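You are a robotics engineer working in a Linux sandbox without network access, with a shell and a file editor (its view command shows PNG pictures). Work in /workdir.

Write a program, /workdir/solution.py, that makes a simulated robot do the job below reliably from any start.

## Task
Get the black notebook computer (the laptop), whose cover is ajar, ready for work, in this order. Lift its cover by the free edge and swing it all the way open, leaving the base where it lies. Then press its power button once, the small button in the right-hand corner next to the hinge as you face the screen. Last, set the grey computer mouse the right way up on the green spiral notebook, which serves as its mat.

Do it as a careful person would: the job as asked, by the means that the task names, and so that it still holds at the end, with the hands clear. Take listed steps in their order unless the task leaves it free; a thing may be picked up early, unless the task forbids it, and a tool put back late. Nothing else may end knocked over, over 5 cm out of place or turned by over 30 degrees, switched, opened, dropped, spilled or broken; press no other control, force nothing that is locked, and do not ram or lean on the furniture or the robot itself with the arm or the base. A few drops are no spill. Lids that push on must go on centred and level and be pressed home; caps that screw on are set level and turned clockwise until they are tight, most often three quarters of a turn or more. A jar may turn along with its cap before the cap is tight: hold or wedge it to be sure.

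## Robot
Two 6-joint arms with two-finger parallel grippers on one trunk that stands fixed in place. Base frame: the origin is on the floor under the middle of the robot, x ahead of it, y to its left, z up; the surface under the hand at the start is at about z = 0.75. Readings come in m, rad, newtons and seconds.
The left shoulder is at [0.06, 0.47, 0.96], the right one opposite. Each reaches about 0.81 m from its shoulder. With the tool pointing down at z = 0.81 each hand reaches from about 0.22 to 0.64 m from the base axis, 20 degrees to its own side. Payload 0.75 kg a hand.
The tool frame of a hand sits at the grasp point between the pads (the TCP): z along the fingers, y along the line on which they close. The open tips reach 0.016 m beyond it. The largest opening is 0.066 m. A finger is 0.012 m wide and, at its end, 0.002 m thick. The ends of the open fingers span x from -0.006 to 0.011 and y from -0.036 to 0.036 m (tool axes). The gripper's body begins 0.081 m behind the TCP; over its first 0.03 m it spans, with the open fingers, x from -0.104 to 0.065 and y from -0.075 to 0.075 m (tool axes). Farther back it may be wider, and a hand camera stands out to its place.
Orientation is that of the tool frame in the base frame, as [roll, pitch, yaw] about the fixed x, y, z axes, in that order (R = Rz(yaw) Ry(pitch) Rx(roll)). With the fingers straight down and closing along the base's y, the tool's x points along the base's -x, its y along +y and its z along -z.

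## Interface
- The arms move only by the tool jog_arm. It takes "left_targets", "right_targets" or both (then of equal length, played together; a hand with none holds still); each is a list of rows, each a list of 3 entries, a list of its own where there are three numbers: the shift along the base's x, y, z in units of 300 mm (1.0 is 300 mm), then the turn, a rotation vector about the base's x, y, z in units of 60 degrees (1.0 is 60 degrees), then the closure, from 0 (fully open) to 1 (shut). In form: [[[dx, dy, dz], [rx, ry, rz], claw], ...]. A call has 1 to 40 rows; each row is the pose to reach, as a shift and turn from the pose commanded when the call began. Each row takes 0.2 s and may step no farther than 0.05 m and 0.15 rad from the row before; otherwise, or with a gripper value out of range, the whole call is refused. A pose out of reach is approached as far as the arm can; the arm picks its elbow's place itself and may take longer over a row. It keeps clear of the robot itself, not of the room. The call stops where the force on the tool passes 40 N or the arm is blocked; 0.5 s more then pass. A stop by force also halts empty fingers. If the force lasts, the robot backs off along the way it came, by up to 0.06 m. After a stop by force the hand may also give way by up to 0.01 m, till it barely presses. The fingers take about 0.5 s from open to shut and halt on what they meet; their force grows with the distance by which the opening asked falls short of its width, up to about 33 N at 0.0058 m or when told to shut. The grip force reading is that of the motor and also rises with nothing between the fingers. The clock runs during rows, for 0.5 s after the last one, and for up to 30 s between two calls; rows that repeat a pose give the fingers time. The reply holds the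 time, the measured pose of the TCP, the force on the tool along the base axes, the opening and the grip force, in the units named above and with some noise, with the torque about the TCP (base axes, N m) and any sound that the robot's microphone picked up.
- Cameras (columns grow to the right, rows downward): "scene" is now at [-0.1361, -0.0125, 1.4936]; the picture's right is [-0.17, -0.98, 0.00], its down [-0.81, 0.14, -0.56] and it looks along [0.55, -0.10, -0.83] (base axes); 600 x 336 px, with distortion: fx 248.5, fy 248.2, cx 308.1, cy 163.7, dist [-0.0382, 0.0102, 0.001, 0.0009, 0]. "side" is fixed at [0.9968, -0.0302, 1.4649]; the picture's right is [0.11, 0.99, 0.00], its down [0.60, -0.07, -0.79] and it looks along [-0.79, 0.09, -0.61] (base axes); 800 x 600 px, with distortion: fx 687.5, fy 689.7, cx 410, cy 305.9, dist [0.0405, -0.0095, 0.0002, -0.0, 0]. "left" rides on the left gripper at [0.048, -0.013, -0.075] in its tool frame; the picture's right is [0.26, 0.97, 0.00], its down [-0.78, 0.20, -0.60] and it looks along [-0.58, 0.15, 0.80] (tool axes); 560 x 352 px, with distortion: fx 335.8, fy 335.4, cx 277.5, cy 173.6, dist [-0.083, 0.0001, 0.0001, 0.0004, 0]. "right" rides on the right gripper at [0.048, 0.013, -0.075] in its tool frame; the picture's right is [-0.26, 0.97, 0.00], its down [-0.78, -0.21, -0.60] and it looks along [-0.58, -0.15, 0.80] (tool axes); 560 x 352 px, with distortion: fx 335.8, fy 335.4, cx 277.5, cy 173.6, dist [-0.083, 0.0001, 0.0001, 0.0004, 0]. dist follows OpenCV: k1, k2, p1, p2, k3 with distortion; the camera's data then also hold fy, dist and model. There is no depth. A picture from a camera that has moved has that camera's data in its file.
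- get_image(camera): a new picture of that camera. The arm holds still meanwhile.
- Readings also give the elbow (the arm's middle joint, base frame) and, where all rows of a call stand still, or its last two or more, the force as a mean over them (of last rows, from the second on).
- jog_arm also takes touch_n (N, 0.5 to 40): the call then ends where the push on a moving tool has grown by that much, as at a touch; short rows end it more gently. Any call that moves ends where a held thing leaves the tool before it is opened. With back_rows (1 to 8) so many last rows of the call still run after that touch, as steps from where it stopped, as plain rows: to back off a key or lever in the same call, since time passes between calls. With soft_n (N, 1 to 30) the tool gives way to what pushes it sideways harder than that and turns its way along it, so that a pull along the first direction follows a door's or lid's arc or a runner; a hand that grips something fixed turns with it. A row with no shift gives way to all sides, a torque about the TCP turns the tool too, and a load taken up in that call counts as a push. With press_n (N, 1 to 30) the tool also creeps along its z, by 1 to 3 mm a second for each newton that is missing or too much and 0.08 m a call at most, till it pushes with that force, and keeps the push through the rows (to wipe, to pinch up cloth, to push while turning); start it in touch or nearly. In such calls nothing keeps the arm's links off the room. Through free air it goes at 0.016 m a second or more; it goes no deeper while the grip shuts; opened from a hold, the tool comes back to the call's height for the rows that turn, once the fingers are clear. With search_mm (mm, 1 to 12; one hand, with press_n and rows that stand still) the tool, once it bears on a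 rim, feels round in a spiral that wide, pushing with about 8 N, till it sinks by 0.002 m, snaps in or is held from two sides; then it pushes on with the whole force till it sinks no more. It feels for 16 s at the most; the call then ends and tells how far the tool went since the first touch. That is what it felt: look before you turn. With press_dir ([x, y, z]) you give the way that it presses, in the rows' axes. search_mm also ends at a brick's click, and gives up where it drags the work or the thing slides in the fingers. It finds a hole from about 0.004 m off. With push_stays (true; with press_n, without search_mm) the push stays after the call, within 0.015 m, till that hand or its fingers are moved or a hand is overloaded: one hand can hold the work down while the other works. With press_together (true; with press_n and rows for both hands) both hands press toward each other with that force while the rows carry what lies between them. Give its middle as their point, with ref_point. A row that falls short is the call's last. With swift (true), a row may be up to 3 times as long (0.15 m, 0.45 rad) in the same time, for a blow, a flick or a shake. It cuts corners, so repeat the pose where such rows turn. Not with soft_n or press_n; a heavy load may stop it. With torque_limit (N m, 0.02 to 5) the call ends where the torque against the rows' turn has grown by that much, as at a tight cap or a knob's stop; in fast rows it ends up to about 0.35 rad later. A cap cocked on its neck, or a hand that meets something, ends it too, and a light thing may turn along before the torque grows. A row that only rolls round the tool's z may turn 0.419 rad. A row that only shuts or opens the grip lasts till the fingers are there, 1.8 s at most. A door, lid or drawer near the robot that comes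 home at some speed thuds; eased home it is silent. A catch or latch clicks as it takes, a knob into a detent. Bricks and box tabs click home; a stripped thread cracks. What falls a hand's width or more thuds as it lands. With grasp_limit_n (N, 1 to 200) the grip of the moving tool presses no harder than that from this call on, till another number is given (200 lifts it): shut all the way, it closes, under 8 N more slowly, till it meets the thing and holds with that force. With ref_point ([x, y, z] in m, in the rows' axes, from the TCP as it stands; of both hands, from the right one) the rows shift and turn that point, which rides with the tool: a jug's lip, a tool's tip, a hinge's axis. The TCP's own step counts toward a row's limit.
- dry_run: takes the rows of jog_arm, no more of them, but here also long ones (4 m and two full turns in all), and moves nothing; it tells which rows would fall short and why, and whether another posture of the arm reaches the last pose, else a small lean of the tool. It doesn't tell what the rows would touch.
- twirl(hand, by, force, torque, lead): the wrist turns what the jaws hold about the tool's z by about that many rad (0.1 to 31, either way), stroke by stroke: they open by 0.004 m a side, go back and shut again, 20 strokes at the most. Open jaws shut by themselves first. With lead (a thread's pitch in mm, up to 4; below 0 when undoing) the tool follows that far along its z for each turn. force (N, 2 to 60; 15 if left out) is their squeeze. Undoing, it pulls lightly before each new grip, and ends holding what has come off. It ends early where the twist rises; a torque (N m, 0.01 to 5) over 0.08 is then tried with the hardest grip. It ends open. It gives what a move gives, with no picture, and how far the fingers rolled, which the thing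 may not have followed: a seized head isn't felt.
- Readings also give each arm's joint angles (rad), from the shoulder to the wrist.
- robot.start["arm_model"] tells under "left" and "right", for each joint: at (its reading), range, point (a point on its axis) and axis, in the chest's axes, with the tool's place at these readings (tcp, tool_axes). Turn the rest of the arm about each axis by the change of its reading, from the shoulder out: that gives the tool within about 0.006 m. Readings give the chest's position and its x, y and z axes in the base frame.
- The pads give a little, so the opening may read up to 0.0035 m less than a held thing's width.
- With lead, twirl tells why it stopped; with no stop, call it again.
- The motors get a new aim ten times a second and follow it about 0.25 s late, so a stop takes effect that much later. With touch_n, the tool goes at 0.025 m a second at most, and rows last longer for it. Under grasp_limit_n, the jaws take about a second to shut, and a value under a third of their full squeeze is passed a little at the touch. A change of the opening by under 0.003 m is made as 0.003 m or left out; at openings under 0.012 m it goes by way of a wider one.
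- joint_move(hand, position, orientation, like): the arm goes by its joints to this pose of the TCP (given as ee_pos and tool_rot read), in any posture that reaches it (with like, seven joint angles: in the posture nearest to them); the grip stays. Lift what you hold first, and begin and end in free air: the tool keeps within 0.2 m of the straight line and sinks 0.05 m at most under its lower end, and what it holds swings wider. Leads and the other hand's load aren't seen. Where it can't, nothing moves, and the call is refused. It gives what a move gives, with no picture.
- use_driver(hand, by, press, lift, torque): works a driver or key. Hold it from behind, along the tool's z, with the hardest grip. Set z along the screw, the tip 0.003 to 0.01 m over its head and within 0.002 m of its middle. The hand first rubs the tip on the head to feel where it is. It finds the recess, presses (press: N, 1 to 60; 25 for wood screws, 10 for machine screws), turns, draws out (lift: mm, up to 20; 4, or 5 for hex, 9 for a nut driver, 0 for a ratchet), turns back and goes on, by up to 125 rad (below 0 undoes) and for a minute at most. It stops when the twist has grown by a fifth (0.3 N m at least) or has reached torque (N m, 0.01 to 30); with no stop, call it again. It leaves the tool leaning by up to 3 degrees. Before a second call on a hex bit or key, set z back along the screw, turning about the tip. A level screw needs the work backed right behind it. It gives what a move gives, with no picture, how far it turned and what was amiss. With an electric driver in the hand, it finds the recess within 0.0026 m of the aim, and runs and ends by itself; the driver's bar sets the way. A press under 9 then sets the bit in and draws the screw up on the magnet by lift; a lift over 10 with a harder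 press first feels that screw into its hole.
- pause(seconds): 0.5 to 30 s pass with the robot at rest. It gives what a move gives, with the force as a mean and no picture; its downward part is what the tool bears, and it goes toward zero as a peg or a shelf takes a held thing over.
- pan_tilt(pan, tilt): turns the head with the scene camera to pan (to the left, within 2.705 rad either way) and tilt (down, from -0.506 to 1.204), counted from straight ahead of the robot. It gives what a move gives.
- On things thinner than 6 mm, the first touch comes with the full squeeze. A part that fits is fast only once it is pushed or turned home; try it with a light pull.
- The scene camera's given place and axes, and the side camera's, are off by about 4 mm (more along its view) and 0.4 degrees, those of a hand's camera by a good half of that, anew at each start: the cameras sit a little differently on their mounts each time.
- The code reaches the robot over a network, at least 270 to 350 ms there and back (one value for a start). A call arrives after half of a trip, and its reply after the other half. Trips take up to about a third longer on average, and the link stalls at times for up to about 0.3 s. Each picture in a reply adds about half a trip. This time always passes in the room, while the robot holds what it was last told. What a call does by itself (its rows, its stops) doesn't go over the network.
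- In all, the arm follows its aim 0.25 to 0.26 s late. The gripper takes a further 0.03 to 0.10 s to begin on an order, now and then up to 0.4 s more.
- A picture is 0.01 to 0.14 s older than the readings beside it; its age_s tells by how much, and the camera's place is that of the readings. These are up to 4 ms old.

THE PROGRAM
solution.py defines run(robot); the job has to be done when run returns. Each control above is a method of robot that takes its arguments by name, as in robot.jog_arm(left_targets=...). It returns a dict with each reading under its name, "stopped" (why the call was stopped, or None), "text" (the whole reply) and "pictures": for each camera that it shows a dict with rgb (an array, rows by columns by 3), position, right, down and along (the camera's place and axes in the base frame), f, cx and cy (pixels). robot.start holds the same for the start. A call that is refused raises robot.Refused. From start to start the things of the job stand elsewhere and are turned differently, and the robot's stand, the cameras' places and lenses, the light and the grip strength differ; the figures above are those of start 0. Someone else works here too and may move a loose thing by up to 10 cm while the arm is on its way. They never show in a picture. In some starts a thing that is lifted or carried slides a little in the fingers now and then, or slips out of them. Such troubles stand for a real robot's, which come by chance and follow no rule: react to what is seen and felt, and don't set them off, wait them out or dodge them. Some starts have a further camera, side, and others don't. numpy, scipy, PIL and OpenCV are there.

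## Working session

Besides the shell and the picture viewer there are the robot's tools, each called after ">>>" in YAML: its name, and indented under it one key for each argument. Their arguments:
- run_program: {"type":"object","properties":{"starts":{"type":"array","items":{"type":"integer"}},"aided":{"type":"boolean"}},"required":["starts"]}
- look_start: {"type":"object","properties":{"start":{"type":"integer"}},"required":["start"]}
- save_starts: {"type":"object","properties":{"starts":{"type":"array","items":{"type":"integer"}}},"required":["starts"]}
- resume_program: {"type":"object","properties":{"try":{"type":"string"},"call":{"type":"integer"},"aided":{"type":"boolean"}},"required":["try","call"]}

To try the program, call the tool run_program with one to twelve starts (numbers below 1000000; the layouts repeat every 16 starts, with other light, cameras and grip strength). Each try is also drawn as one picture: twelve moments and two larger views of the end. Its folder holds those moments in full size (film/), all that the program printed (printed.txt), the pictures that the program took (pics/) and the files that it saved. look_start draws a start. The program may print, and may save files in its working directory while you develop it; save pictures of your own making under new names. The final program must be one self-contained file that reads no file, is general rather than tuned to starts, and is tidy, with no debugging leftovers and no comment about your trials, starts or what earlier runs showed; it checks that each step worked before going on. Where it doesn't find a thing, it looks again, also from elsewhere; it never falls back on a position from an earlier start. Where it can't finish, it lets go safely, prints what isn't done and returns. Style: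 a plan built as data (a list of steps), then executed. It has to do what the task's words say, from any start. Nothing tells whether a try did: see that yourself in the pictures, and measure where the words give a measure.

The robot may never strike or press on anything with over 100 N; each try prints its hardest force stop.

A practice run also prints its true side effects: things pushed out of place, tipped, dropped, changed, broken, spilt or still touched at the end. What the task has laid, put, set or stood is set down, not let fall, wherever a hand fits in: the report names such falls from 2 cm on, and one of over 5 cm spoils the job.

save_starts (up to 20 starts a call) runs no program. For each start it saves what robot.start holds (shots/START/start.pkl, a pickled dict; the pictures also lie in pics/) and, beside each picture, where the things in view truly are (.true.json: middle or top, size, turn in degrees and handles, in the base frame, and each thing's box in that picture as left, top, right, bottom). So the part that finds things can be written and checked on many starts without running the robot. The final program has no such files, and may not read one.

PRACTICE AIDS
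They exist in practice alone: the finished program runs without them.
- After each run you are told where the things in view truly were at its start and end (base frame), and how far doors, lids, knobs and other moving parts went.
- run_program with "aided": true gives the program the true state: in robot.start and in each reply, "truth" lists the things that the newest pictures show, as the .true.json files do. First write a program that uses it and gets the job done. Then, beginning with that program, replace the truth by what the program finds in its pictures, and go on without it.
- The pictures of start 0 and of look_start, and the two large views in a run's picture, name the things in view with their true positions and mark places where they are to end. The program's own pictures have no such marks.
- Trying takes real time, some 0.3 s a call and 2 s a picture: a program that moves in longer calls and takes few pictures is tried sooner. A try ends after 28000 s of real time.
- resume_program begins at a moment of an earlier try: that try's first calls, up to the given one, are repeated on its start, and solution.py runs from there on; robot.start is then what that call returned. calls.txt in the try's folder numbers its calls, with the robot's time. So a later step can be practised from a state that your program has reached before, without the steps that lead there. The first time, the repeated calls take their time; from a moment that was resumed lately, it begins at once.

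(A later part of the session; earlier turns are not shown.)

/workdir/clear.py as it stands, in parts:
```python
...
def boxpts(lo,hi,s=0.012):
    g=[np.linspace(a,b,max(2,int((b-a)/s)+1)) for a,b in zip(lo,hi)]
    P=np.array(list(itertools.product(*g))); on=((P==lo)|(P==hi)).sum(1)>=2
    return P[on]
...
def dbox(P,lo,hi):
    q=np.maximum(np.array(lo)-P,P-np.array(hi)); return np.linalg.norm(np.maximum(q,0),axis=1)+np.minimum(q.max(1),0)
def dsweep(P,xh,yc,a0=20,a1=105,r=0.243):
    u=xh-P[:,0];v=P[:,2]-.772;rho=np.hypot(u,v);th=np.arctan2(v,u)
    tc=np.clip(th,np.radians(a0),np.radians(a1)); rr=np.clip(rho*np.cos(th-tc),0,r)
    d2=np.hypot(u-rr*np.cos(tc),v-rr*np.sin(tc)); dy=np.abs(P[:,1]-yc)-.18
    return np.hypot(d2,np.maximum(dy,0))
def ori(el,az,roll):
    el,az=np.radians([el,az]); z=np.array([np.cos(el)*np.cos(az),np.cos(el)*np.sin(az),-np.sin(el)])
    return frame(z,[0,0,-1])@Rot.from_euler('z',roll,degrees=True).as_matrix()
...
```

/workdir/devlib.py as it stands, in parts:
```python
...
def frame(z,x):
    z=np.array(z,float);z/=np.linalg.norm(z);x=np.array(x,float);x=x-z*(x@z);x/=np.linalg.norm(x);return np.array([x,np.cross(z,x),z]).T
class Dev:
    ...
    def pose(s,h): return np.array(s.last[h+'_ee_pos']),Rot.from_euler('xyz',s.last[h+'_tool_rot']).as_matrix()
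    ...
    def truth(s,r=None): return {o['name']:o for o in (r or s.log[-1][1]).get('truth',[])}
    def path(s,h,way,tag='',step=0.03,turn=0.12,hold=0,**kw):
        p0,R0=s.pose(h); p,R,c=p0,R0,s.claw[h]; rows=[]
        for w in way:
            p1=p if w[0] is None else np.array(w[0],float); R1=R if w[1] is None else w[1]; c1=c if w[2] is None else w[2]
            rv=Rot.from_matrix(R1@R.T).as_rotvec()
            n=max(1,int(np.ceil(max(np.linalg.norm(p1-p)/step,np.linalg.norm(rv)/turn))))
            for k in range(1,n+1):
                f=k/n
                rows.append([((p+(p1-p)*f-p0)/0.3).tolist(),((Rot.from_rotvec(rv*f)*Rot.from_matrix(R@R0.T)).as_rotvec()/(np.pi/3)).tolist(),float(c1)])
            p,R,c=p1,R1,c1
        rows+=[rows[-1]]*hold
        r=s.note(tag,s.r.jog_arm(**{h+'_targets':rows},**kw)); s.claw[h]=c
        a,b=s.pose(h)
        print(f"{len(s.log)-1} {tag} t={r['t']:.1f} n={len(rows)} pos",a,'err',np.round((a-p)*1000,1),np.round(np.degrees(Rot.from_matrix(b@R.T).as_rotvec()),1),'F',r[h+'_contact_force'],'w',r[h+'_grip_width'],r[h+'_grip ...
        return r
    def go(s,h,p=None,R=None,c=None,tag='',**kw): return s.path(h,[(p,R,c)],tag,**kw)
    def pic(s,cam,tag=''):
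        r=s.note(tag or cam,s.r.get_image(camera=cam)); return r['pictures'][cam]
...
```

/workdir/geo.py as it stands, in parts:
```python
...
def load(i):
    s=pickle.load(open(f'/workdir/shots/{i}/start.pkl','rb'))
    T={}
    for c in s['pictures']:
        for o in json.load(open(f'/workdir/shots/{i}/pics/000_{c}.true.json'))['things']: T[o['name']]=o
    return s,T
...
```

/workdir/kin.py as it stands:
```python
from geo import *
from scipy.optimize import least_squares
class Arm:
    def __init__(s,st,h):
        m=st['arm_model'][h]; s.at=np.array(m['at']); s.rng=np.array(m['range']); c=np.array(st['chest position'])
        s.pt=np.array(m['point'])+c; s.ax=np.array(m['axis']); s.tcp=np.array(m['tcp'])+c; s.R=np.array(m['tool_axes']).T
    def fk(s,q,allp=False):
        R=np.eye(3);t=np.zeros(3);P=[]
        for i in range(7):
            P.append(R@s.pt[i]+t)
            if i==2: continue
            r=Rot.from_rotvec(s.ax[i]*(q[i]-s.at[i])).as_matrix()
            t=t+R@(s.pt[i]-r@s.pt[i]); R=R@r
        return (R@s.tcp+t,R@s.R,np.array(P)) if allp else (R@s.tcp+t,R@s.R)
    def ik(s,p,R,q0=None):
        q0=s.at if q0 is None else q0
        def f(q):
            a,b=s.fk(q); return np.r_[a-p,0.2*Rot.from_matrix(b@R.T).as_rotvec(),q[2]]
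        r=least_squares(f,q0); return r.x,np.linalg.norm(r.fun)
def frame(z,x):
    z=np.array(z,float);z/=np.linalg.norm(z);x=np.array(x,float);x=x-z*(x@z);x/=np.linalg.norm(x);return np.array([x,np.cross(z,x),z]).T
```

View /workdir/tmp/a.png

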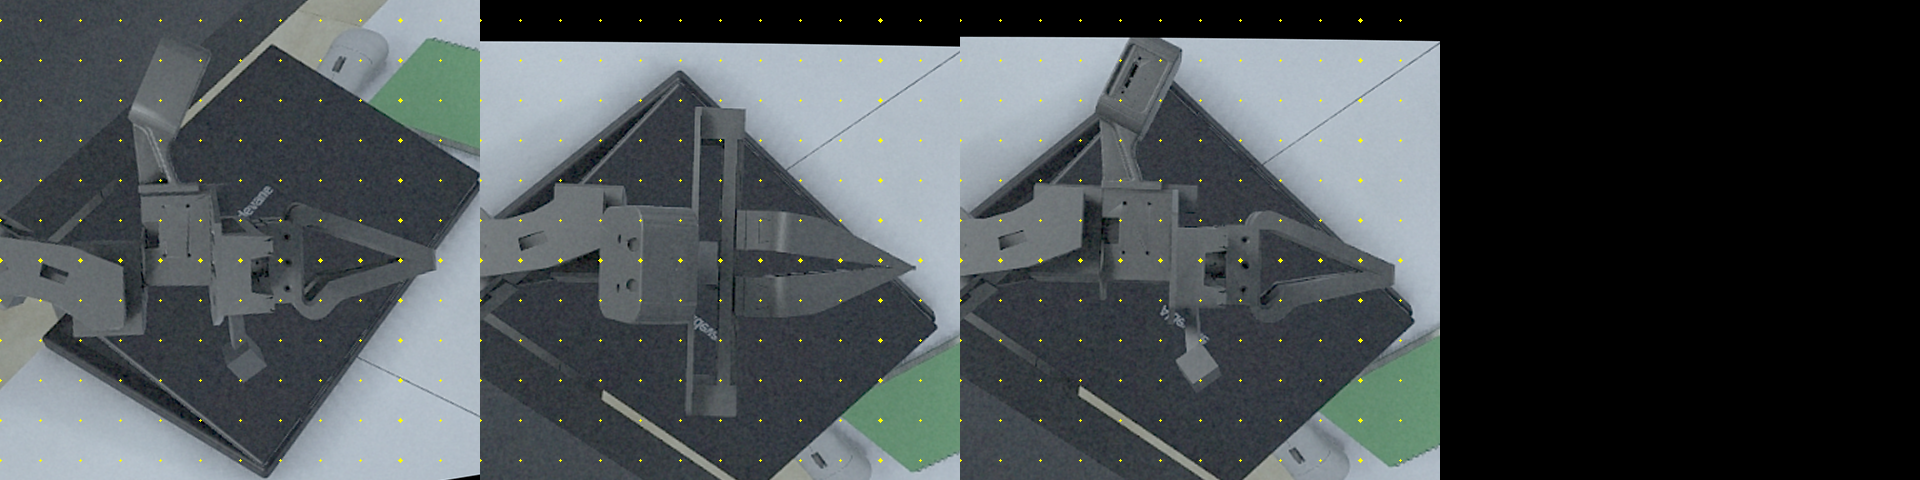

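```bash
cd /workdir; cat > clear2.py <<'EOF'
from clear import *
def grip(w=0,camy=-0.013):
    P=[boxpts([-.017,-.076,-.095],[.02,.076,-.068]),boxpts([-.038,-.02,-.13],[.012,.02,-.09],.02),boxpts([.041,camy-.009,-.088],[.061,camy+.009,-.070]),boxpts([-.03,-.035,-.23],[.03,.035,-.13],.03)]
    D=[[x,y,z] for x,z in((-.107,-.092),(-.113,-.115),(-.072,-.134),(-.06,-.11),(-.085,-.1),(-.05,-.11)) for y in(-.022,0,.022)]
    F=[]
    for z in np.linspace(-.068,.016,13):
        for sx in(-1,1):
            for sy in(-1,1): F.append([sx*np.interp(z,[-.07,-.05,-.04,.016],[.022,.029,.028,.005]),sy*(w/2+np.interp(z,[-.04,-.02,.016],[.026,.02,.002])),z])
    return np.vstack(P+[D]),np.array(F)
def dmouse(P,c):
    q=P-[c[0],c[1],.757]; q[:,1]=np.maximum(abs(q[:,1])-.026,0); return np.linalg.norm(q,axis=1)-.0315
if __name__=='__main__':
  B,F=grip(); G=np.vstack([B,F])
  for xh in (.444,.494):
   for ox,oy in((.025,.025),(.018,.018),(.013,.013),(.04,.015)):
    res=[]
    for el in range(25,80,5):
      for az in range(-130,1,10):
        for roll in range(-180,180,15):
            R=ori(el,az,roll); tip=np.array([xh-.241+ox,-.13+.18-oy,.771]); P=(G-[0,0,.016])@R.T+tip
            c=[dsweep(P,xh,-.13).min(),dbox(P,[-.3,-1,.77],[.18,1,.835]).min(),min(dmouse(P,[xh-.241+a,.15]).min() for a in(.022,.043)),dbox(P,[xh-.16,.07,.7],[1,1,.763]).min(),P[:,2].min()-.75+.01]
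            res.append((min(c),el,az,roll,np.round(c,3)))
    res.sort(key=lambda r:-r[0]); print(xh,ox,oy)
    for r in res[:6]: print('  ',r[1:])
EOF
python3 clear2.py
```

```text
0.444 0.025 0.025
   (35, -130, 0, array([0.   , 0.028, 0.004, 0.007, 0.027]))
   (35, -130, 15, array([0.   , 0.034, 0.   , 0.004, 0.027]))
   (35, -120, -45, array([0.   , 0.021, 0.   , 0.001, 0.024]))
   (35, -120, 15, array([0.   , 0.016, 0.001, 0.008, 0.027]))
   (40, -130, -90, array([0.   , 0.035, 0.008, 0.004, 0.027]))
   (40, -130, -75, array([0.   , 0.039, 0.014, 0.002, 0.025]))
0.444 0.018 0.018
   (40, -120, 105, array([0.   , 0.   , 0.002, 0.004, 0.025]))
   (55, -100, -15, array([0.   , 0.001, 0.02 , 0.048, 0.028]))
   (45, -120, 120, array([0.   , 0.002, 0.009, 0.015, 0.028]))
   (40, -130, -90, array([0.   , 0.029, 0.002, 0.004, 0.027]))
   (40, -130, -75, array([0.   , 0.032, 0.008, 0.002, 0.025]))
   (40, -130, -60, array([0.   , 0.035, 0.01 , 0.004, 0.027]))
0.444 0.013 0.013
   (45, -100, -30, array([0.   , 0.001, 0.006, 0.028, 0.027]))
   (55, -100, -15, array([0.   , 0.001, 0.02 , 0.052, 0.028]))
   (60, -100, -15, array([0.   , 0.005, 0.025, 0.055, 0.028]))
   (50, -110, 165, array([0.   , 0.   , 0.   , 0.03 , 0.028]))
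   (40, -130, -75, array([0.   , 0.027, 0.004, 0.002, 0.025]))
   (40, -130, -60, array([0.   , 0.03 , 0.005, 0.004, 0.027]))
0.444 0.04 0.015
   (40, -110, 120, array([0.004, 0.001, 0.001, 0.005, 0.028]))
   (40, -110, 15, array([0.   , 0.013, 0.001, 0.017, 0.027]))
   (45, -90, -45, array([0.   , 0.004, 0.004, 0.019, 0.028]))
   (45, -90, -30, array([0.   , 0.006, 0.005, 0.028, 0.027]))
   (40, -120, 120, array([0.   , 0.026, 0.   , 0.005, 0.028]))
   (40, -110, 105, array([0.   , 0.   , 0.002, 0.002, 0.025]))
0.494 0.025 0.025
   (35, -80, -15, array([0.009, 0.005, 0.003, 0.025, 0.027]))
   (40, -100, 135, array([0.005, 0.029, 0.003, 0.012, 0.027]))
   (45, -90, 135, array([0.003, 0.003, 0.004, 0.025, 0.028]))
   (35, -70, -105, array([0.003, 0.016, 0.002, 0.03 , 0.015]))
   (35, -60, -90, array([0.005, 0.002, 0.005, 0.054, 0.017]))
   (50, -60, -45, array([0.001, 0.003, 0.007, 0.057, 0.028]))
0.494 0.018 0.018
   (45, -90, 150, array([0.007, 0.015, 0.006, 0.031, 0.027]))
   (45, -100, 135, array([0.006, 0.021, 0.006, 0.021, 0.028]))
   (50, -80, 15, array([0.005, 0.005, 0.011, 0.052, 0.028]))
   (45, -80, 165, array([0.005, 0.004, 0.008, 0.043, 0.027]))
   (50, -70, -60, array([0.004, 0.009, 0.004, 0.056, 0.028]))
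   (50, -60, -75, array([0.004, 0.007, 0.011, 0.063, 0.029]))
0.494 0.013 0.013
   (50, -90, 0, array([0.007, 0.01 , 0.011, 0.053, 0.028]))
   (50, -90, 15, array([0.007, 0.008, 0.009, 0.051, 0.028]))
   (50, -100, 0, array([0.006, 0.02 , 0.009, 0.046, 0.028]))
   (55, -90, 0, array([0.005, 0.01 , 0.02 , 0.055, 0.028]))
   (55, -60, -75, array([0.005, 0.005, 0.021, 0.067, 0.029]))
   (50, -70, -75, array([0.006, 0.008, 0.004, 0.062, 0.029]))
0.494 0.04 0.015
   (45, -70, 165, array([0.01 , 0.009, 0.007, 0.042, 0.027]))
   (45, -50, -15, array([0.005, 0.01 , 0.011, 0.049, 0.027]))
   (40, -50, -15, array([0.012, 0.005, 0.007, 0.049, 0.027]))
   (45, -80, 150, array([0.007, 0.012, 0.004, 0.03 , 0.027]))
   (50, -70, 15, array([0.004, 0.014, 0.01 , 0.039, 0.028]))
   (45, -40, -15, array([0.006, 0.004, 0.015, 0.05 , 0.027]))
```

```bash
cd /workdir; cat > clear3.py <<'EOF'
from clear2 import *
np.set_printoptions(precision=2,suppress=True,linewidth=200)
s,T=load(0); A=Arm(s,'right'); L=Arm(s,'left')
B,F=grip(0,0.013); G=np.vstack([B,F])
for xh in (.444,):
   for ox,oy in((.03,.025),(.04,.025),(.04,.035)):
    res=[]
    for el in range(15,60,5):
      for az in range(60,140,10):
        for roll in range(-180,180,15):
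            R=ori(el,az,roll); tip=np.array([xh-.241+ox,-.13-.18+oy,.773]); P=(G-[0,0,.016])@R.T+tip
            c=[dsweep(P,xh,-.13).min(),dbox(P,[-.3,-1,.77],[.18,1,.835]).min(),P[:len(B),2].min()-.75]
            res.append((min(c),el,az,roll,np.round(c,3)*1000,tip,R))
    res.sort(key=lambda r:-r[0]); print(xh,ox,oy)
    for r in res[:7]: print('  ',r[1:5],A.ik(r[5]-r[6][:,2]*.016,r[6],np.array([.2,.3,0,2.3,1.2,1.1,0]))[0])
for xh,y in ((0.444,-0.13),(0.544,-0.13),(0.494,-0.03)):
  q=None
  for th,pi,az in ((20,40,0),(40,45,0),(50,45,0),(60,50,0),(60,50,-20),(70,50,-30)):
    t=np.radians(th)
    q,e=L.ik(np.array([xh-0.225*np.cos(t),y+.02,0.772+0.225*np.sin(t)])+0.02*np.array([np.sin(t),0,np.cos(t)]),ori(pi,az,90),q);print(xh,y,th,az,q,round(e,4),ori(pi,az,90)[:,0])
EOF
python3 clear3.py
```

```text
0.444 0.03 0.025
   (30, 100, 45, array([12.,  8.,  6.])) [ 0.    0.57  0.    2.59  1.41  1.04 -2.38]
   (25, 110, 15, array([11.,  5.,  7.])) [ 0.    0.65 -0.    2.46  1.21  1.15 -2.84]
   (25, 110, 30, array([10.,  5.,  8.])) [ 0.01  0.65  0.    2.46  1.21  1.15 -2.58]
   (30, 100, -45, array([7., 4., 6.])) [0.   0.57 0.   2.59 1.41 1.04 2.33]
   (25, 110, 0, array([12.,  5.,  4.])) [ 0.    0.65 -0.    2.46  1.21  1.15 -3.1 ]
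   (35, 110, -135, array([ 4.,  9., 10.])) [ 0.08  0.5  -0.    2.51  1.22  1.    0.93]
   (30, 110, 0, array([ 5.,  4., 13.])) [ 0.04  0.57 -0.    2.49  1.22  1.07 -3.05]
0.444 0.04 0.025
   (25, 110, 30, array([10., 15.,  8.])) [ 0.    0.65  0.    2.42  1.2   1.16 -2.55]
   (25, 110, 15, array([11., 15.,  7.])) [ 0.    0.65  0.    2.42  1.2   1.16 -2.81]
   (30, 100, -45, array([ 7., 14.,  6.])) [ 0.    0.57 -0.    2.56  1.39  1.05  2.37]
   (30, 100, 45, array([ 9., 15.,  6.])) [ 0.    0.57 -0.    2.56  1.39  1.05 -2.34]
   (30, 100, -30, array([ 7.,  4., 11.])) [ 0.    0.57  0.    2.56  1.39  1.05 -3.65]
   (30, 90, 45, array([11.,  4.,  6.])) [-0.01  0.58  0.    2.67  1.62  1.05 -2.47]
   (35, 90, 45, array([ 6.,  4., 16.])) [ 0.04  0.49 -0.    2.69  1.64  0.96 -2.4 ]
0.444 0.04 0.035
   (30, 90, 45, array([6., 4., 6.])) [ 0.04  0.58 -0.    2.67  1.67  1.05 -2.47]
   (25, 110, 0, array([ 4., 15.,  4.])) [ 0.04  0.65  0.    2.42  1.24  1.16 -3.07]
   (30, 100, 45, array([ 2., 15.,  6.])) [ 0.05  0.57  0.    2.56  1.44  1.05 -2.34]
   (25, 100, -30, array([7., 5., 1.])) [ 0.01  0.65 -0.    2.53  1.43  1.13 -3.71]
   (25, 110, 15, array([ 1., 15.,  7.])) [ 0.04  0.65 -0.    2.42  1.24  1.16 -2.81]
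   (35, 90, 45, array([ 1.,  4., 16.])) [ 0.1   0.49  0.    2.68  1.69  0.96 -2.4 ]
   (30, 100, -30, array([ 1.,  4., 11.])) [ 0.05  0.57  0.    2.56  1.44  1.05 -3.65]
0.444 -0.13 20 0 [ 1.53  1.03 -0.    0.76 -0.89  1.39  0.14] 0.0 [-0.  1. -0.]
0.444 -0.13 40 0 [ 1.43  1.01 -0.    0.54 -0.78  1.48 -0.11] 0.0 [-0.  1. -0.]
0.444 -0.13 50 0 [ 1.38  1.15  0.    0.2  -0.77  1.6  -0.3 ] 0.0009 [-0.  1. -0.]
0.444 -0.13 60 0 [ 1.3   1.1  -0.    0.2  -0.67  1.57 -0.38] 0.0139 [-0.  1. -0.]
0.444 -0.13 60 -20 [ 1.27  1.33  0.   -0.3  -0.54  1.63 -0.82] 0.0 [ 0.34  0.94 -0.  ]
0.444 -0.13 70 -30 [ 1.18  1.3   0.   -0.29 -0.4   1.55 -1.03] 0.0 [ 0.5   0.87 -0.  ]
0.544 -0.13 20 0 [ 1.36  1.13  0.    0.58 -0.88  1.32 -0.04] 0.0 [-0.  1. -0.]
0.544 -0.13 40 0 [ 1.26  1.19  0.    0.2  -0.74  1.46 -0.35] 0.0093 [-0.  1. -0.]
0.544 -0.13 50 0 [ 1.22  1.16  0.    0.2  -0.73  1.42 -0.41] 0.0197 [-0.  1. -0.]
0.544 -0.13 60 0 [ 1.15  1.12 -0.    0.2  -0.63  1.38 -0.49] 0.0372 [-0.  1. -0.]
0.544 -0.13 60 -20 [ 1.11  1.1   0.    0.2  -0.47  1.28 -0.82] 0.0125 [ 0.34  0.94 -0.  ]
0.544 -0.13 70 -30 [ 1.02  1.09  0.    0.2  -0.33  1.18 -1.07] 0.0187 [ 0.5   0.87 -0.  ]
0.494 -0.03 20 0 [ 1.41  0.67 -0.    1.47 -1.01  1.11  0.37] 0.0 [-0.  1. -0.]
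0.494 -0.03 40 0 [ 1.3   0.59 -0.    1.33 -0.85  1.14  0.07] 0.0 [-0.  1. -0.]
0.494 -0.03 50 0 [ 1.24  0.59 -0.    1.24 -0.82  1.16 -0.04] 0.0 [-0.  1. -0.]
0.494 -0.03 60 0 [ 1.16  0.64 -0.    1.05 -0.68  1.22 -0.25] 0.0 [-0.  1. -0.]
0.494 -0.03 60 -20 [ 1.11  0.5  -0.    1.3  -0.6   0.9  -0.54] 0.0 [ 0.34  0.94 -0.  ]
0.494 -0.03 70 -30 [ 1.    0.51  0.    1.23 -0.42  0.81 -0.89] 0.0 [ 0.5   0.87 -0.  ]
```

```bash
cd /workdir; cat > e3.py <<'EOF'
def main(d):
    T=d.truth(); piv=np.array(T['laptop lid']['pivot']); h='right'
    K=np.array([0,0.034,0.016-0.022]); RE=0.2363
    def ori(pi): p=np.radians(pi); return frame([np.cos(p),0,-np.sin(p)],[0,-1,0])
    def at(th,r,n=0): t=np.radians(th); return piv+r*np.array([-np.cos(t),0,np.sin(t)])+n*np.array([np.sin(t),0,np.cos(t)])
    R=ori(35)
    d.path(h,[(at(20,.29,.05)-R@K,R,0),(at(20,.28,-.012)-R@K,R,0)],'pre')
    d.go(h,at(20,.275,-.014)-R@K,R,0,'front')
    d.go(h,at(20,RE,-.014)-R@K,R,0,'in',step=.01)
    for k in range(22):
        p,R=d.pose(h); q=p+R@K-piv; th=np.degrees(np.arctan2(q[2],-q[0])); r=np.hypot(q[0],q[2])
        T=d.truth(); 
        print(f"   th {th:.1f} r {r*1000:.0f} lid",T['laptop lid']['now'],np.round((np.array(T['laptop lid']['pivot'])-piv)*1000),T.get('laptop',{}).get('tilt'),d.last['right_contact_force'])
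        if T['laptop lid']['now']>104 or T.get('laptop',{}).get('tilt',0)>8: break
        t1=th+(3 if k<4 else 7); R=ori(35+(t1-20)*20/85)
        d.go(h,at(t1,RE)-R@K,R,0,'arc',step=.005)
    if T['laptop lid']['now']>100:
        d.go(h,at(105,.27,-.08)-R@K,R,0,'back'); d.pic('scene')
        b=piv+[-0.025,-0.155,0]
        R=frame([.36,0,-1],[1,0,0])
        d.go('right',b+[-0.05,0,0.15],R,0,'over');d.pic('right');d.pic('scene')
        d.go('right',b+[-0.02,0,0.07],R,0,'over');d.pic('right');d.pic('scene')
        d.go('right',None,None,1,'shut',hold=3);d.pic('right');d.pic('side')
EOF
cat devlib.py e3.py | sed 's/^        print(f"{len(s.log)-1}/        if tag!="arc": print(f"{len(s.log)-1}/' > solution.py
```

```text
(no output)
```

>>> run_program:
  starts: [5,0,12,4]
  aided: true

```text
start 5: the program ran to its end; ended at 43 s after 25 calls; force stops 0; side effects: none; picture: runs/005_start5/film.png
truly, at the start (base frame, m): laptop lid middle [0.382, -0.08, 0.813], turned to 19.9 degrees (shut 0.0, open 105.0); computer mouse middle [0.289, 0.209, 0.769], turned -176.0 degrees; notebook middle [0.445, 0.22, 0.756], turned -90.0 degrees; laptop middle [0.375, -0.08, 0.76], turned 90.0 degrees
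truly, at the end (base frame, m): laptop lid middle [0.446, -0.08, 0.853], turned to 43.2 degrees (shut 0.0, open 105.0); computer mouse middle [0.289, 0.209, 0.769], turned -176.0 degrees; notebook middle [0.445, 0.22, 0.756], turned -90.0 degrees; plastic wrapper middle [0.732, -0.025, 0.761], its own corners [[0.712, 0.119, 0.778], [0.741, -0.168, 0.777], [0.752, -0.169, 0.778], [0.723, 0.118, 0.777]], 52% lying open; laptop middle [0.414, -0.081, 0.76], turned 92.0 degrees; small strip's lead middle [0.825, -0.196, 0.758]; tangled dark cable middle [0.819, -0.222, 0.765]; coiled network cable middle [0.882, -0.088, 0.759]; desktop lead middle [0.846, 0.082, 0.76]; thick black cable middle [0.73, 0.213, 0.754]; small power strip middle [0.833, -0.326, 0.763], turned -76.0 degrees; desktop adapter middle [0.839, -0.351, 0.785], turned -76.0 degrees; desktop computer power button middle [0.741, 0.29, 0.855], slid to -0.0 (shut 0.0, open 0.002)
truly, parts that move: laptop lid turns from 0 (shut) to 105 (open) degrees: 19.9 at the start, 19.9 to 43.2 on the way, 43.2 at the end; small power strip switch turns from -12 (shut) to 12 (open) degrees: 12 at the start, 12 to 12 on the way, 12 at the end; desktop computer power button slides from 0 (shut) to 2 (open) mm: -0 at the start, -0 to -0 on the way, -0 at the end
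1 pre t=4.3 n=18 pos [ 0.249  -0.083   0.8885] err [-1.2 -3.   7.6] [ 0.1  1.1 -0.1] F [0.9, 3.3, 6.0] w 0.066 0.0  
2 front t=5.3 n=1 pos [ 0.2524 -0.0818  0.8741] err [-1.8 -1.8 -3.2] [-0.8  0.2  0.4] F [-2.5, -7.4, 4.9] w 0.066 0.1  
3 in t=6.9 n=4 pos [ 0.2903 -0.0815  0.8627] err [-0.3 -1.5 -1.4] [-0.2  0.1  0.2] F [-4.2, -14.0, 4.6] w 0.066 0.0  
   th 16.3 r 237 lid 19.9 [0. 0. 0.] 0 [-4.2, -14.0, 4.6]
   th 17.2 r 234 lid 19.9 [0. 0. 0.] 0 [-1.8, -8.9, -2.2]
   th 17.2 r 234 lid 19.9 [0. 0. 0.] 0 [-1.4, 6.5, -14.7]
   th 18.4 r 235 lid 21.0 [1. 0. 0.] 0 [-0.2, 3.4, -20.4]
   th 21.1 r 235 lid 23.5 [1. 0. 0.] 0 [-1.3, 3.3, -20.8]
   th 27.1 r 235 lid 29.5 [1. 0. 0.] 0 [-0.9, -1.2, -22.3]
   th 33.6 r 237 lid 35.6 [2. 1. 0.] 1 [-2.7, 0.0, -22.2]
   th 40.0 r 237 lid 39.4 [17.  2.  0.] 1 [-1.9, -0.1, -22.5]
   th 50.9 r 247 lid 43.2 [39.  3.  0.] 0 [-1.0, -1.6, -7.4]
   th 60.1 r 251 lid 43.2 [39.  3.  0.] 0 [-8.4, -14.9, -3.6]
   th 66.9 r 235 lid 43.2 [39.  3.  0.] 0 [-9.9, -16.7, -5.1]
   th 74.0 r 236 lid 43.2 [39.  3.  0.] 0 [-11.7, -17.6, -5.5]
   th 81.0 r 236 lid 43.2 [39.  3.  0.] 0 [-14.6, -18.9, -7.4]
   th 88.3 r 236 lid 43.2 [39.  3.  0.] 0 [-17.4, -21.0, -8.5]
   th 95.2 r 236 lid 43.2 [39.  3.  0.] 0 [-22.4, -22.5, -9.7]
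   th 102.2 r 235 lid 43.2 [39.  3.  0.] 0 [-24.6, -24.3, -10.1]
   th 104.6 r 235 lid 43.2 [39.  3.  0.] 0 [-10.1, -8.6, -1.2]
   th 104.7 r 235 lid 43.2 [39.  3.  0.] 0 [-1.8, -0.8, 2.8]
   th 105.2 r 233 lid 43.2 [39.  3.  0.] 0 [0.1, 1.1, 3.4]
   th 105.2 r 234 lid 43.2 [39.  3.  0.] 0 [-5.0, -3.1, 1.2]
   th 105.5 r 231 lid 43.2 [39.  3.  0.] 0 [-10.5, -9.5, -1.8]
   th 106.8 r 221 lid 43.2 [39.  3.  0.] 0 [10.5, 10.5, 3.0]

start 0: the program ran to its end; ended at 17 s after 9 calls; force stops 0; side effects: laptop was pushed out of place; laptop lid is still touched; picture: runs/005_start0/film.png
truly, at the start (base frame, m): laptop lid middle [0.382, -0.03, 0.813], turned to 19.9 degrees (shut 0.0, open 105.0); computer mouse middle [0.28, 0.32, 0.769], turned 12.0 degrees; notebook middle [0.445, 0.27, 0.756], turned -90.0 degrees; laptop middle [0.375, -0.03, 0.76], turned 90.0 degrees
truly, at the end (base frame, m): laptop lid middle [0.399, -0.029, 0.834], turned to 20.1 degrees (shut 0.0, open 105.0); computer mouse middle [0.28, 0.32, 0.769], turned 12.0 degrees; notebook middle [0.445, 0.27, 0.756], turned -90.0 degrees; laptop middle [0.382, -0.029, 0.784], turned 89.0 degrees; plastic wrapper middle [0.732, 0.025, 0.761], its own corners [[0.712, 0.169, 0.778], [0.741, -0.118, 0.777], [0.752, -0.119, 0.778], [0.723, 0.168, 0.777]], 52% lying open
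truly, parts that move: laptop lid turns from 0 (shut) to 105 (open) degrees: 19.9 at the start, 19.9 to 20.1 on the way, 20.1 at the end
1 pre t=4.3 n=18 pos [ 0.2508 -0.033   0.8892] err [ 0.6 -3.   8.3] [ 0.1  1.4 -0. ] F [0.2, 4.6, 5.5] w 0.066 0.0  
2 front t=5.3 n=1 pos [ 0.2534 -0.032   0.8748] err [-0.8 -2.  -2.5] [-0.4  0.1  0.3] F [-0.1, -4.7, 5.7] w 0.066 0.1  
3 in t=7.0 n=4 pos [ 0.2877 -0.0309  0.8611] err [-2.9 -0.9 -3. ] [-0.4  0.2  0.2] F [-2.6, -15.7, 4.2] w 0.066 0.2  
   th 15.7 r 239 lid 19.9 [0. 0. 0.] 0 [-2.6, -15.7, 4.2]
   th 16.2 r 234 lid 19.9 [0. 0. 0.] 0 [-1.4, -9.2, -2.2]
   th 17.4 r 233 lid 19.9 [0. 0. 0.] 0 [-0.5, -3.1, -7.8]
   th 20.0 r 236 lid 19.9 [0. 0. 0.] 0 [-1.0, 4.0, -10.2]
   th 20.1 r 236 lid 20.0 [ 1. -1.  0.] 0 [-2.7, 5.6, -17.6]
   th 25.6 r 234 lid 20.0 [ 4. -1.  1.] 5 [-3.2, -2.3, -20.3]
   th 32.4 r 233 lid 20.1 [7. 0. 1.] 11 [-0.3, 0.3, -24.5]

start 12: the program ran to its end; ended at 15 s after 8 calls; force stops 0; side effects: laptop lid is still touched; picture: runs/005_start12/film.png
truly, at the start (base frame, m): laptop lid middle [0.332, -0.13, 0.813], turned to 20.0 degrees (shut 0.0, open 105.0); computer mouse middle [0.236, 0.2, 0.769], turned 14.0 degrees; notebook middle [0.409, 0.181, 0.756], turned 89.0 degrees; laptop middle [0.325, -0.13, 0.76], turned 90.0 degrees
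truly, at the end (base frame, m): laptop lid middle [0.343, -0.129, 0.83], turned to 20.1 degrees (shut 0.0, open 105.0); computer mouse middle [0.236, 0.2, 0.769], turned 14.0 degrees; notebook middle [0.409, 0.181, 0.756], turned 89.0 degrees; laptop middle [0.328, -0.129, 0.779], turned 90.0 degrees; plastic wrapper middle [0.682, -0.075, 0.761], its own corners [[0.662, 0.069, 0.778], [0.691, -0.218, 0.777], [0.702, -0.219, 0.778], [0.673, 0.068, 0.777]], 52% lying open
truly, parts that move: laptop lid turns from 0 (shut) to 105 (open) degrees: 20 at the start, 20 to 20.1 on the way, 20.1 at the end
1 pre t=4.3 n=18 pos [ 0.2012 -0.1314  0.8889] err [ 0.  -1.4  8. ] [ 0.3  1.1 -0. ] F [-1.0, 3.6, 5.2] w 0.066 0.0  
2 front t=5.3 n=1 pos [ 0.2032 -0.1301  0.8768] err [-2.  -0.1 -0.5] [-0.1  0.1  0.3] F [-2.0, 1.9, 5.6] w 0.066 0.1  
3 in t=7.2 n=5 pos [ 0.2404 -0.1305  0.8634] err [-1.2 -0.5 -0.7] [-0.2 -0.4  0.3] F [-1.3, 2.2, 5.6] w 0.066 0.1  
   th 16.3 r 237 lid 20.0 [0. 0. 0.] 0 [-1.3, 2.2, 5.6]
   th 16.3 r 232 lid 20.0 [0. 0. 0.] 0 [-1.7, -3.2, -7.9]
   th 18.7 r 235 lid 20.0 [0. 0. 0.] 0 [1.4, -1.9, -9.7]
   th 19.7 r 236 lid 20.0 [0. 0. 0.] 0 [-1.9, 0.9, -21.5]
   th 22.3 r 236 lid 20.0 [1. 0. 0.] 3 [-2.6, 3.9, -20.9]
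   th 28.8 r 235 lid 20.1 [3. 0. 1.] 9 [-3.4, -1.3, -21.1]

start 4: the program ran to its end; ended at 44 s after 25 calls; force stops 0; side effects: none; picture: runs/005_start4/film.png
truly, at the start (base frame, m): laptop lid middle [0.432, -0.13, 0.812], turned to 19.8 degrees (shut 0.0, open 105.0); computer mouse middle [0.332, 0.226, 0.769], turned 172.0 degrees; notebook middle [0.495, 0.17, 0.756], turned -90.0 degrees; laptop middle [0.425, -0.13, 0.76], turned 90.0 degrees
truly, at the end (base frame, m): laptop lid middle [0.509, -0.129, 0.869], turned to 54.5 degrees (shut 0.0, open 105.0); computer mouse middle [0.332, 0.226, 0.769], turned 172.0 degrees; notebook middle [0.495, 0.17, 0.756], turned -90.0 degrees; plastic wrapper middle [0.782, -0.075, 0.761], its own corners [[0.762, 0.069, 0.778], [0.791, -0.218, 0.777], [0.802, -0.219, 0.778], [0.773, 0.068, 0.777]], 52% lying open; laptop middle [0.459, -0.129, 0.76], turned 90.0 degrees; small strip's lead middle [0.875, -0.246, 0.758]; tangled dark cable middle [0.869, -0.272, 0.765]; coiled network cable middle [0.932, -0.138, 0.759]; desktop lead middle [0.896, 0.032, 0.76]; thick black cable middle [0.78, 0.163, 0.754]; small power strip middle [0.883, -0.376, 0.763], turned -76.0 degrees; desktop computer power button middle [0.791, 0.24, 0.855], slid to -0.0 (shut 0.0, open 0.002)
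truly, parts that move: laptop lid turns from 0 (shut) to 105 (open) degrees: 19.8 at the start, 19.8 to 54.5 on the way, 54.5 at the end; small power strip switch turns from -12 (shut) to 12 (open) degrees: 12 at the start, 12 to 12 on the way, 12 at the end; desktop computer power button slides from 0 (shut) to 2 (open) mm: -0 at the start, -0 to -0 on the way, -0 at the end
1 pre t=4.4 n=18 pos [ 0.3011 -0.1322  0.8882] err [-0.1 -2.2  7.3] [0.2 1.1 0.1] F [0.5, 2.9, 6.2] w 0.0659 0.0  
2 front t=5.4 n=1 pos [ 0.3032 -0.1304  0.8752] err [-2.  -0.4 -2.1] [-0.4  0.3  0.5] F [-3.4, -5.1, 4.2] w 0.0659 0.1  
3 in t=7.0 n=4 pos [ 0.3401 -0.1334  0.8615] err [-1.5 -3.4 -2.6] [-0.3  0.  -0.2] F [-5.6, -10.0, 5.3] w 0.0659 0.0  
   th 15.9 r 237 lid 19.8 [0. 0. 0.] 0 [-5.6, -10.0, 5.3]
   th 17.1 r 234 lid 19.8 [0. 0. 0.] 0 [-3.1, -5.6, -3.0]
   th 18.6 r 236 lid 19.8 [-1.  0.  0.] 0 [-1.0, -0.7, -8.8]
   th 18.9 r 236 lid 20.1 [0. 0. 0.] 0 [-2.7, 1.3, -18.2]
   th 21.5 r 236 lid 22.6 [0. 0. 0.] 0 [-3.3, 0.8, -17.0]
   th 28.1 r 235 lid 28.8 [1. 1. 0.] 0 [-3.2, 0.6, -19.0]
   th 34.3 r 234 lid 35.3 [2. 1. 0.] 0 [-1.8, -0.1, -19.4]
   th 40.9 r 236 lid 42.3 [2. 1. 0.] 0 [-2.6, 3.2, -19.5]
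   th 48.2 r 236 lid 48.6 [9. 2. 0.] 0 [-3.2, -0.5, -15.9]
   th 56.1 r 242 lid 52.6 [30.  1.  0.] 0 [-7.4, -5.0, -13.2]
   th 66.5 r 255 lid 54.5 [34.  1.  0.] 0 [-9.8, -12.4, -3.7]
   th 73.2 r 236 lid 54.5 [34.  1.  0.] 0 [-12.6, -12.4, -4.4]
   th 80.3 r 235 lid 54.5 [34.  1.  0.] 0 [-14.8, -14.0, -4.6]
   th 87.4 r 236 lid 54.5 [34.  1.  0.] 0 [-16.9, -14.9, -6.2]
   th 94.3 r 236 lid 54.5 [34.  1.  0.] 0 [-20.7, -17.7, -7.8]
   th 101.7 r 236 lid 54.5 [34.  1.  0.] 0 [-19.3, -15.1, -6.0]
   th 102.5 r 235 lid 54.5 [34.  1.  0.] 0 [-4.6, -3.6, 1.1]
   th 102.6 r 235 lid 54.5 [34.  1.  0.] 0 [-4.9, -3.1, 2.2]
   th 102.7 r 235 lid 54.5 [34.  1.  0.] 0 [-5.8, -3.5, 1.7]
   th 102.8 r 234 lid 54.5 [34.  1.  0.] 0 [-5.4, -2.0, 1.9]
   th 103.0 r 234 lid 54.5 [34.  1.  0.] 0 [-4.3, -2.6, 2.3]
   th 103.2 r 234 lid 54.5 [34.  1.  0.] 0 [-0.1, 1.5, 4.3]
```

```bash
cd /workdir; cat > clear4.py <<'EOF'
from clear2 import *
from scipy.optimize import differential_evolution as de
np.set_printoptions(precision=2,suppress=True,linewidth=200)
s,T=load(0); A=Arm(s,'right'); L=Arm(s,'left')
GB={1:grip(0,-0.013),-1:grip(0,0.013)}
def clr(v,side,xh,oy,pose=False):
    el,az,roll,w,ox=v; B,F=GB[side]; F=F.copy(); F[:,1]+=np.sign(F[:,1])*w/2000
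    R=ori(el,-side*az,roll); k=np.array([0,-np.sign(R[2,1])*w/2000,.016]); tip=np.array([xh-.241+ox/1000,side*(.18-oy),.773])
    if pose: return tip-R@k+[0,-.13,0],R
    P=(np.vstack([B,F])-k)@R.T+tip
    c=[dsweep(P,xh,0).min(),dbox(P,[-.3,-1,.77],[.18,1,.835]).min(),P[:len(B),2].min()-.75]
    if c[0]<1e-6: c[0]=-1e-4*(dsweep(P,xh,0)<1e-6).sum()
    if side>0: c+=[min(dmouse(P,[xh-.241+a,.28]).min() for a in(.022,.043)),dbox(P,[xh-.16,.2,.7],[1,1,.763]).min()]
    return np.array(c)*1000
if __name__=='__main__':
 for side in (-1,1):
  for xh in (.444,.494):
    for lo,hi in ((-180,-60),(-60,0),(0,60),(60,180)):
        r=de(lambda v:-clr(v,side,xh,.02).min(),[(18,60),(30,135),(lo,hi),(0,66),(20,60)],seed=0,maxiter=40,popsize=10,polish=False)
        print(side,xh,r.x.round(0),clr(r.x,side,xh,.02).round(0),(A if side<0 else L).ik(*clr(r.x,side,xh,.02,True),np.array([.2,.3,0,2.3,1.2,1.1,0]))[0])
EOF
python3 clear4.py
```

```text
-1 0.444 [  35.  107. -151.   56.   58.] [10. 10. 10.] [ 0.04  0.45 -0.    2.55  1.24  1.01  0.66]
-1 0.444 [31. 78. -0. 63. 58.] [15. 16. 15.] [-0.04  0.56 -0.    2.63  1.77  1.04 -3.2 ]
-1 0.444 [ 27. 105.  27.  16.  58.] [17. 17. 17.] [-0.03  0.61  0.    2.45  1.24  1.13 -2.6 ]
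-1 0.444 [ 33.  91. 128.   0.  48.] [10. 10. 10.] [-0.    0.52 -0.    2.64  1.56  0.99 -0.93]
-1 0.494 [  26.  108. -126.   66.   29.] [19. 21. 19.] [-0.    0.54  0.    2.42  1.19  1.18  1.11]
-1 0.494 [ 33.  62. -10.  66.  33.] [21. 22. 21.] [ 0.04  0.5  -0.    2.72  2.14  1.04 -3.4 ]
-1 0.494 [26. 96. 26. 65. 54.] [26. 27. 26.] [-0.04  0.58  0.    2.49  1.4   1.14 -2.6 ]
-1 0.494 [32. 68. 93. 21. 21.] [12. 11. 11.] [ 0.1   0.52 -0.    2.8   2.14  1.11 -1.7 ]
1 0.444 [ 38.  99. -61.   0.  42.] [ 2. 14. 16.  2.  3.] [ 0.91  0.59  0.    2.11  1.92  0.66 -1.53]
1 0.444 [ 40.  90. -51.   0.  45.] [ 3.  7. 23.  3. 10.] [ 0.97  0.55 -0.    2.16  2.18  0.55 -1.79]
1 0.444 [45. 75. 11. 41. 54.] [-0.  2. 41.  3. 24.] [ 1.02  0.51  0.    2.14  2.51  0.34 -2.93]
1 0.444 [ 32. 134. 142.  59.  49.] [-0. 23. 13.  3.  0.] [ 0.79  0.72 -0.    1.79  1.24  1.11  1.39]
1 0.494 [ 36.  59. -95.  25.  21.] [ 7.  7. 20.  8. 62.] [ 1.16  0.54  0.    2.2   3.34  0.55 -1.59]
1 0.494 [ 39.  32. -13.   0.  53.] [ 9. 10. 31.  9. 46.] [ 1.29  0.62  0.    2.02  1.2  -0.6  -0.39]
1 0.494 [41. 35. 33. 66. 48.] [15. 15. 44. 16. 35.] [ 1.19  0.54  0.    2.07  1.09 -0.5  -1.19]
1 0.494 [ 43.  73. 163.   2.  36.] [ 9. 10. 16.  9. 39.] [ 1.    0.54 -0.    2.13  2.59  0.39  0.62]
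```

```bash
cd /workdir; cat > clear5.py <<'EOF'
from clear4 import *
from scipy.spatial import cKDTree
def hook(side,xh,y,th,pitch,psi,flip,w=.066,depth=.022):
    p=np.radians(pitch);s=np.radians(psi); z0=np.array([np.cos(p),0,-np.sin(p)]); n=np.array([np.sin(p),0,np.cos(p)])
    z=z0*np.cos(s)+np.array([0,-side,0])*np.sin(s); yv=n*flip; R=np.array([np.cross(yv,z),yv,z]).T
    t=np.radians(th); e=np.array([xh-.2363*np.cos(t),y,.772+.2363*np.sin(t)])
    return e+n*(w/2+.001)+z0*depth-z*.016,R
def cloud(side,p,R,w):
    B,F=GB[side]; F=F.copy(); F[:,1]+=np.sign(F[:,1])*w/2
    return np.vstack([B,F])@R.T+p
if __name__=='__main__':
 for th0 in (45,55):
  for xh in (.444,):
   for flip in (1,-1):
    O=cKDTree(np.vstack([cloud(-1,*hook(-1,xh,0,th,pi,20,flip,depth=dp),.066) for th,pi,dp in((th0,50,-.03),(th0,50,.022),(th0+15,55,.022),(th0+30,55,.022))]))
    def c2(v,pose=False):
        R=ori(v[0],-v[1],v[2]); p=np.array([xh-.241+.03,.10,.773])-R[:,2]*.016
        if pose: return p+[0,-.13,0],R
        P=cloud(1,p,R,0); d=dsweep(P,xh,0,th0)
        return 1000*np.array([d.min()-1e-4*(d<1e-6).sum(),dbox(P,[-.3,-1,.77],[.18,1,.835]).min(),P[:-52,2].min()-.773,min(dmouse(P,[xh-.241+a,.28]).min() for a in(.022,.043)),O.query(P)[0].min()-.02])
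    for lo,hi in ((-180,-60),(-60,60),(60,180)):
        r=de(lambda v:-c2(v).min(),[(35,89),(0,120),(lo,hi)],seed=0,maxiter=20,popsize=10,polish=False)
        print(th0,xh,flip,r.x.round(0),c2(r.x).round(0),L.ik(*c2(r.x,True),np.array([1,.3,0,2,0,.5,0]))[0])
 for xh,y in ((0.444,-0.13),(0.544,-0.13),(0.494,-0.03),(0.544,-0.03)):
  q=None
  for th,pi in ((20,35),(55,45)):
    p,R=hook(1,xh,y,th,pi,35,-1); q,e=L.ik(p,R,q); P=cloud(1,p,R,.066);print('L',xh,y,th,q,round(e,4),R[:,0],dbox(P,[-.3,-1,.77],[.18,1,.835]).min().round(3),dsweep(P[:-52],xh,y,th,th).min().round(3))
  q=None
  for th,pi in ((55,45),(105,55)):
    p,R=hook(-1,xh,y,th,pi,30,1); q,e=A.ik(p,R,q); P=cloud(-1,p,R,.066);print('R',xh,y,th,q,round(e,4),R[:,0],dsweep(P[:-52],xh,y,th,th).min().round(3))
EOF
python3 clear5.py
```

```text
45 0.444 1 [ 87.   2. -92.] [ 18.  18.  80. 101.  23.] [ 1.26  0.81 -0.    1.24 -0.06  1.08  2.86]
45 0.444 1 [ 49. 105.  49.] [17. 17. 17. 21. 80.] [ 1.05  0.64  0.    1.8   1.3   0.51 -2.77]
45 0.444 1 [71. 82. 99.] [21. 21. 54. 58. 48.] [ 1.21  0.64  0.    1.61  0.13  0.57 -2.04]
45 0.444 -1 [  83.   59. -157.] [16. 16. 78. 87. 16.] [ 1.25  0.74 -0.    1.36 -0.03  0.92  2.99]
45 0.444 -1 [83. 57. 41.] [14. 14. 76. 94. 14.] [ 1.25  0.75  0.    1.36 -0.04  0.92 -0.44]
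45 0.444 -1 [71. 81. 99.] [21. 22. 55. 59. 48.] [ 1.21  0.64 -0.    1.61  0.12  0.58 -2.03]
55 0.444 1 [  89.   82. -180.] [37. 22. 84. 98. 42.] [1.24 0.81 0.   1.23 0.   1.08 2.95]
55 0.444 1 [ 84. 119. -41.] [24. 24. 76. 99. 30.] [ 1.2   0.77  0.    1.31  0.1   1.   -0.21]
55 0.444 1 [ 69. 101.  80.] [29. 29. 49. 53. 72.] [ 1.15  0.65 -0.    1.6   0.37  0.61 -2.29]
55 0.444 -1 [  89.   82. -180.] [37. 22. 84. 98. 25.] [1.24 0.81 0.   1.23 0.   1.08 2.95]
55 0.444 -1 [ 84. 119. -41.] [24. 24. 76. 99. 30.] [ 1.2   0.77  0.    1.31  0.1   1.   -0.21]
55 0.444 -1 [ 69. 101.  80.] [29. 29. 49. 53. 72.] [ 1.15  0.65 -0.    1.6   0.37  0.61 -2.29]
L 0.444 -0.13 20 [ 1.46  0.71 -0.    1.51  1.55 -0.64  0.82] 0.0 [-0.47 -0.82  0.33] 0.005 0.013
L 0.444 -0.13 55 [ 1.24  0.58 -0.    1.26  2.36 -0.54 -0.07] 0.0 [-0.41 -0.82  0.41] 0.146 0.011
R 0.444 -0.13 55 [ 0.98 -0.11  0.    2.24 -1.09  0.26  3.3 ] 0.0 [-0.35  0.87  0.35] 0.016
R 0.444 -0.13 105 [ 0.55  0.33 -0.    1.48 -2.83 -0.59  4.9 ] 0.0 [-0.29  0.87  0.41] 0.015
L 0.544 -0.13 20 [ 1.26  0.77  0.    1.39  1.52 -0.48  0.72] 0.0 [-0.47 -0.82  0.33] 0.06 0.013
L 0.544 -0.13 55 [ 1.07  0.74 -0.    0.97  2.68 -0.54 -0.48] 0.0 [-0.41 -0.82  0.41] 0.212 0.011
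R 0.544 -0.13 55 [ 0.74  0.08 -0.    2.   -0.27  0.15  2.34] 0.0 [-0.35  0.87  0.35] 0.016
R 0.544 -0.13 105 [ 0.45  0.66 -0.    0.92  0.32  0.83  1.72] 0.0 [-0.29  0.87  0.41] 0.015
L 0.494 -0.03 20 [ 1.3   0.49  0.    1.94  1.1  -0.58  1.23] 0.0 [-0.47 -0.82  0.33] 0.025 0.013
L 0.494 -0.03 55 [ 1.06  0.35 -0.    1.64  2.32 -0.31 -0.1 ] 0.0 [-0.41 -0.82  0.41] 0.177 0.011
R 0.494 -0.03 55 [ 1.02  0.22  0.    1.82 -0.88  0.34  3.09] 0.0 [-0.35  0.87  0.35] 0.016
R 0.494 -0.03 105 [0.66 0.72 0.   0.83 0.13 0.82 2.01] 0.0 [-0.29  0.87  0.41] 0.015
L 0.544 -0.03 20 [ 1.18  0.53  0.    1.86  1.   -0.5   1.25] 0.0 [-0.47 -0.82  0.33] 0.06 0.013
L 0.544 -0.03 55 [ 0.96  0.43  0.    1.51 -0.53  0.29  2.71] 0.0 [-0.41 -0.82  0.41] 0.212 0.011
R 0.544 -0.03 55 [ 0.91  0.3  -0.    1.69 -6.92  0.31  9.07] 0.0 [-0.35  0.87  0.35] 0.016
R 0.544 -0.03 105 [ 0.61  1.06  0.    0.2  -6.14  1.1   8.28] 0.0061 [-0.29  0.87  0.41] 0.015
```

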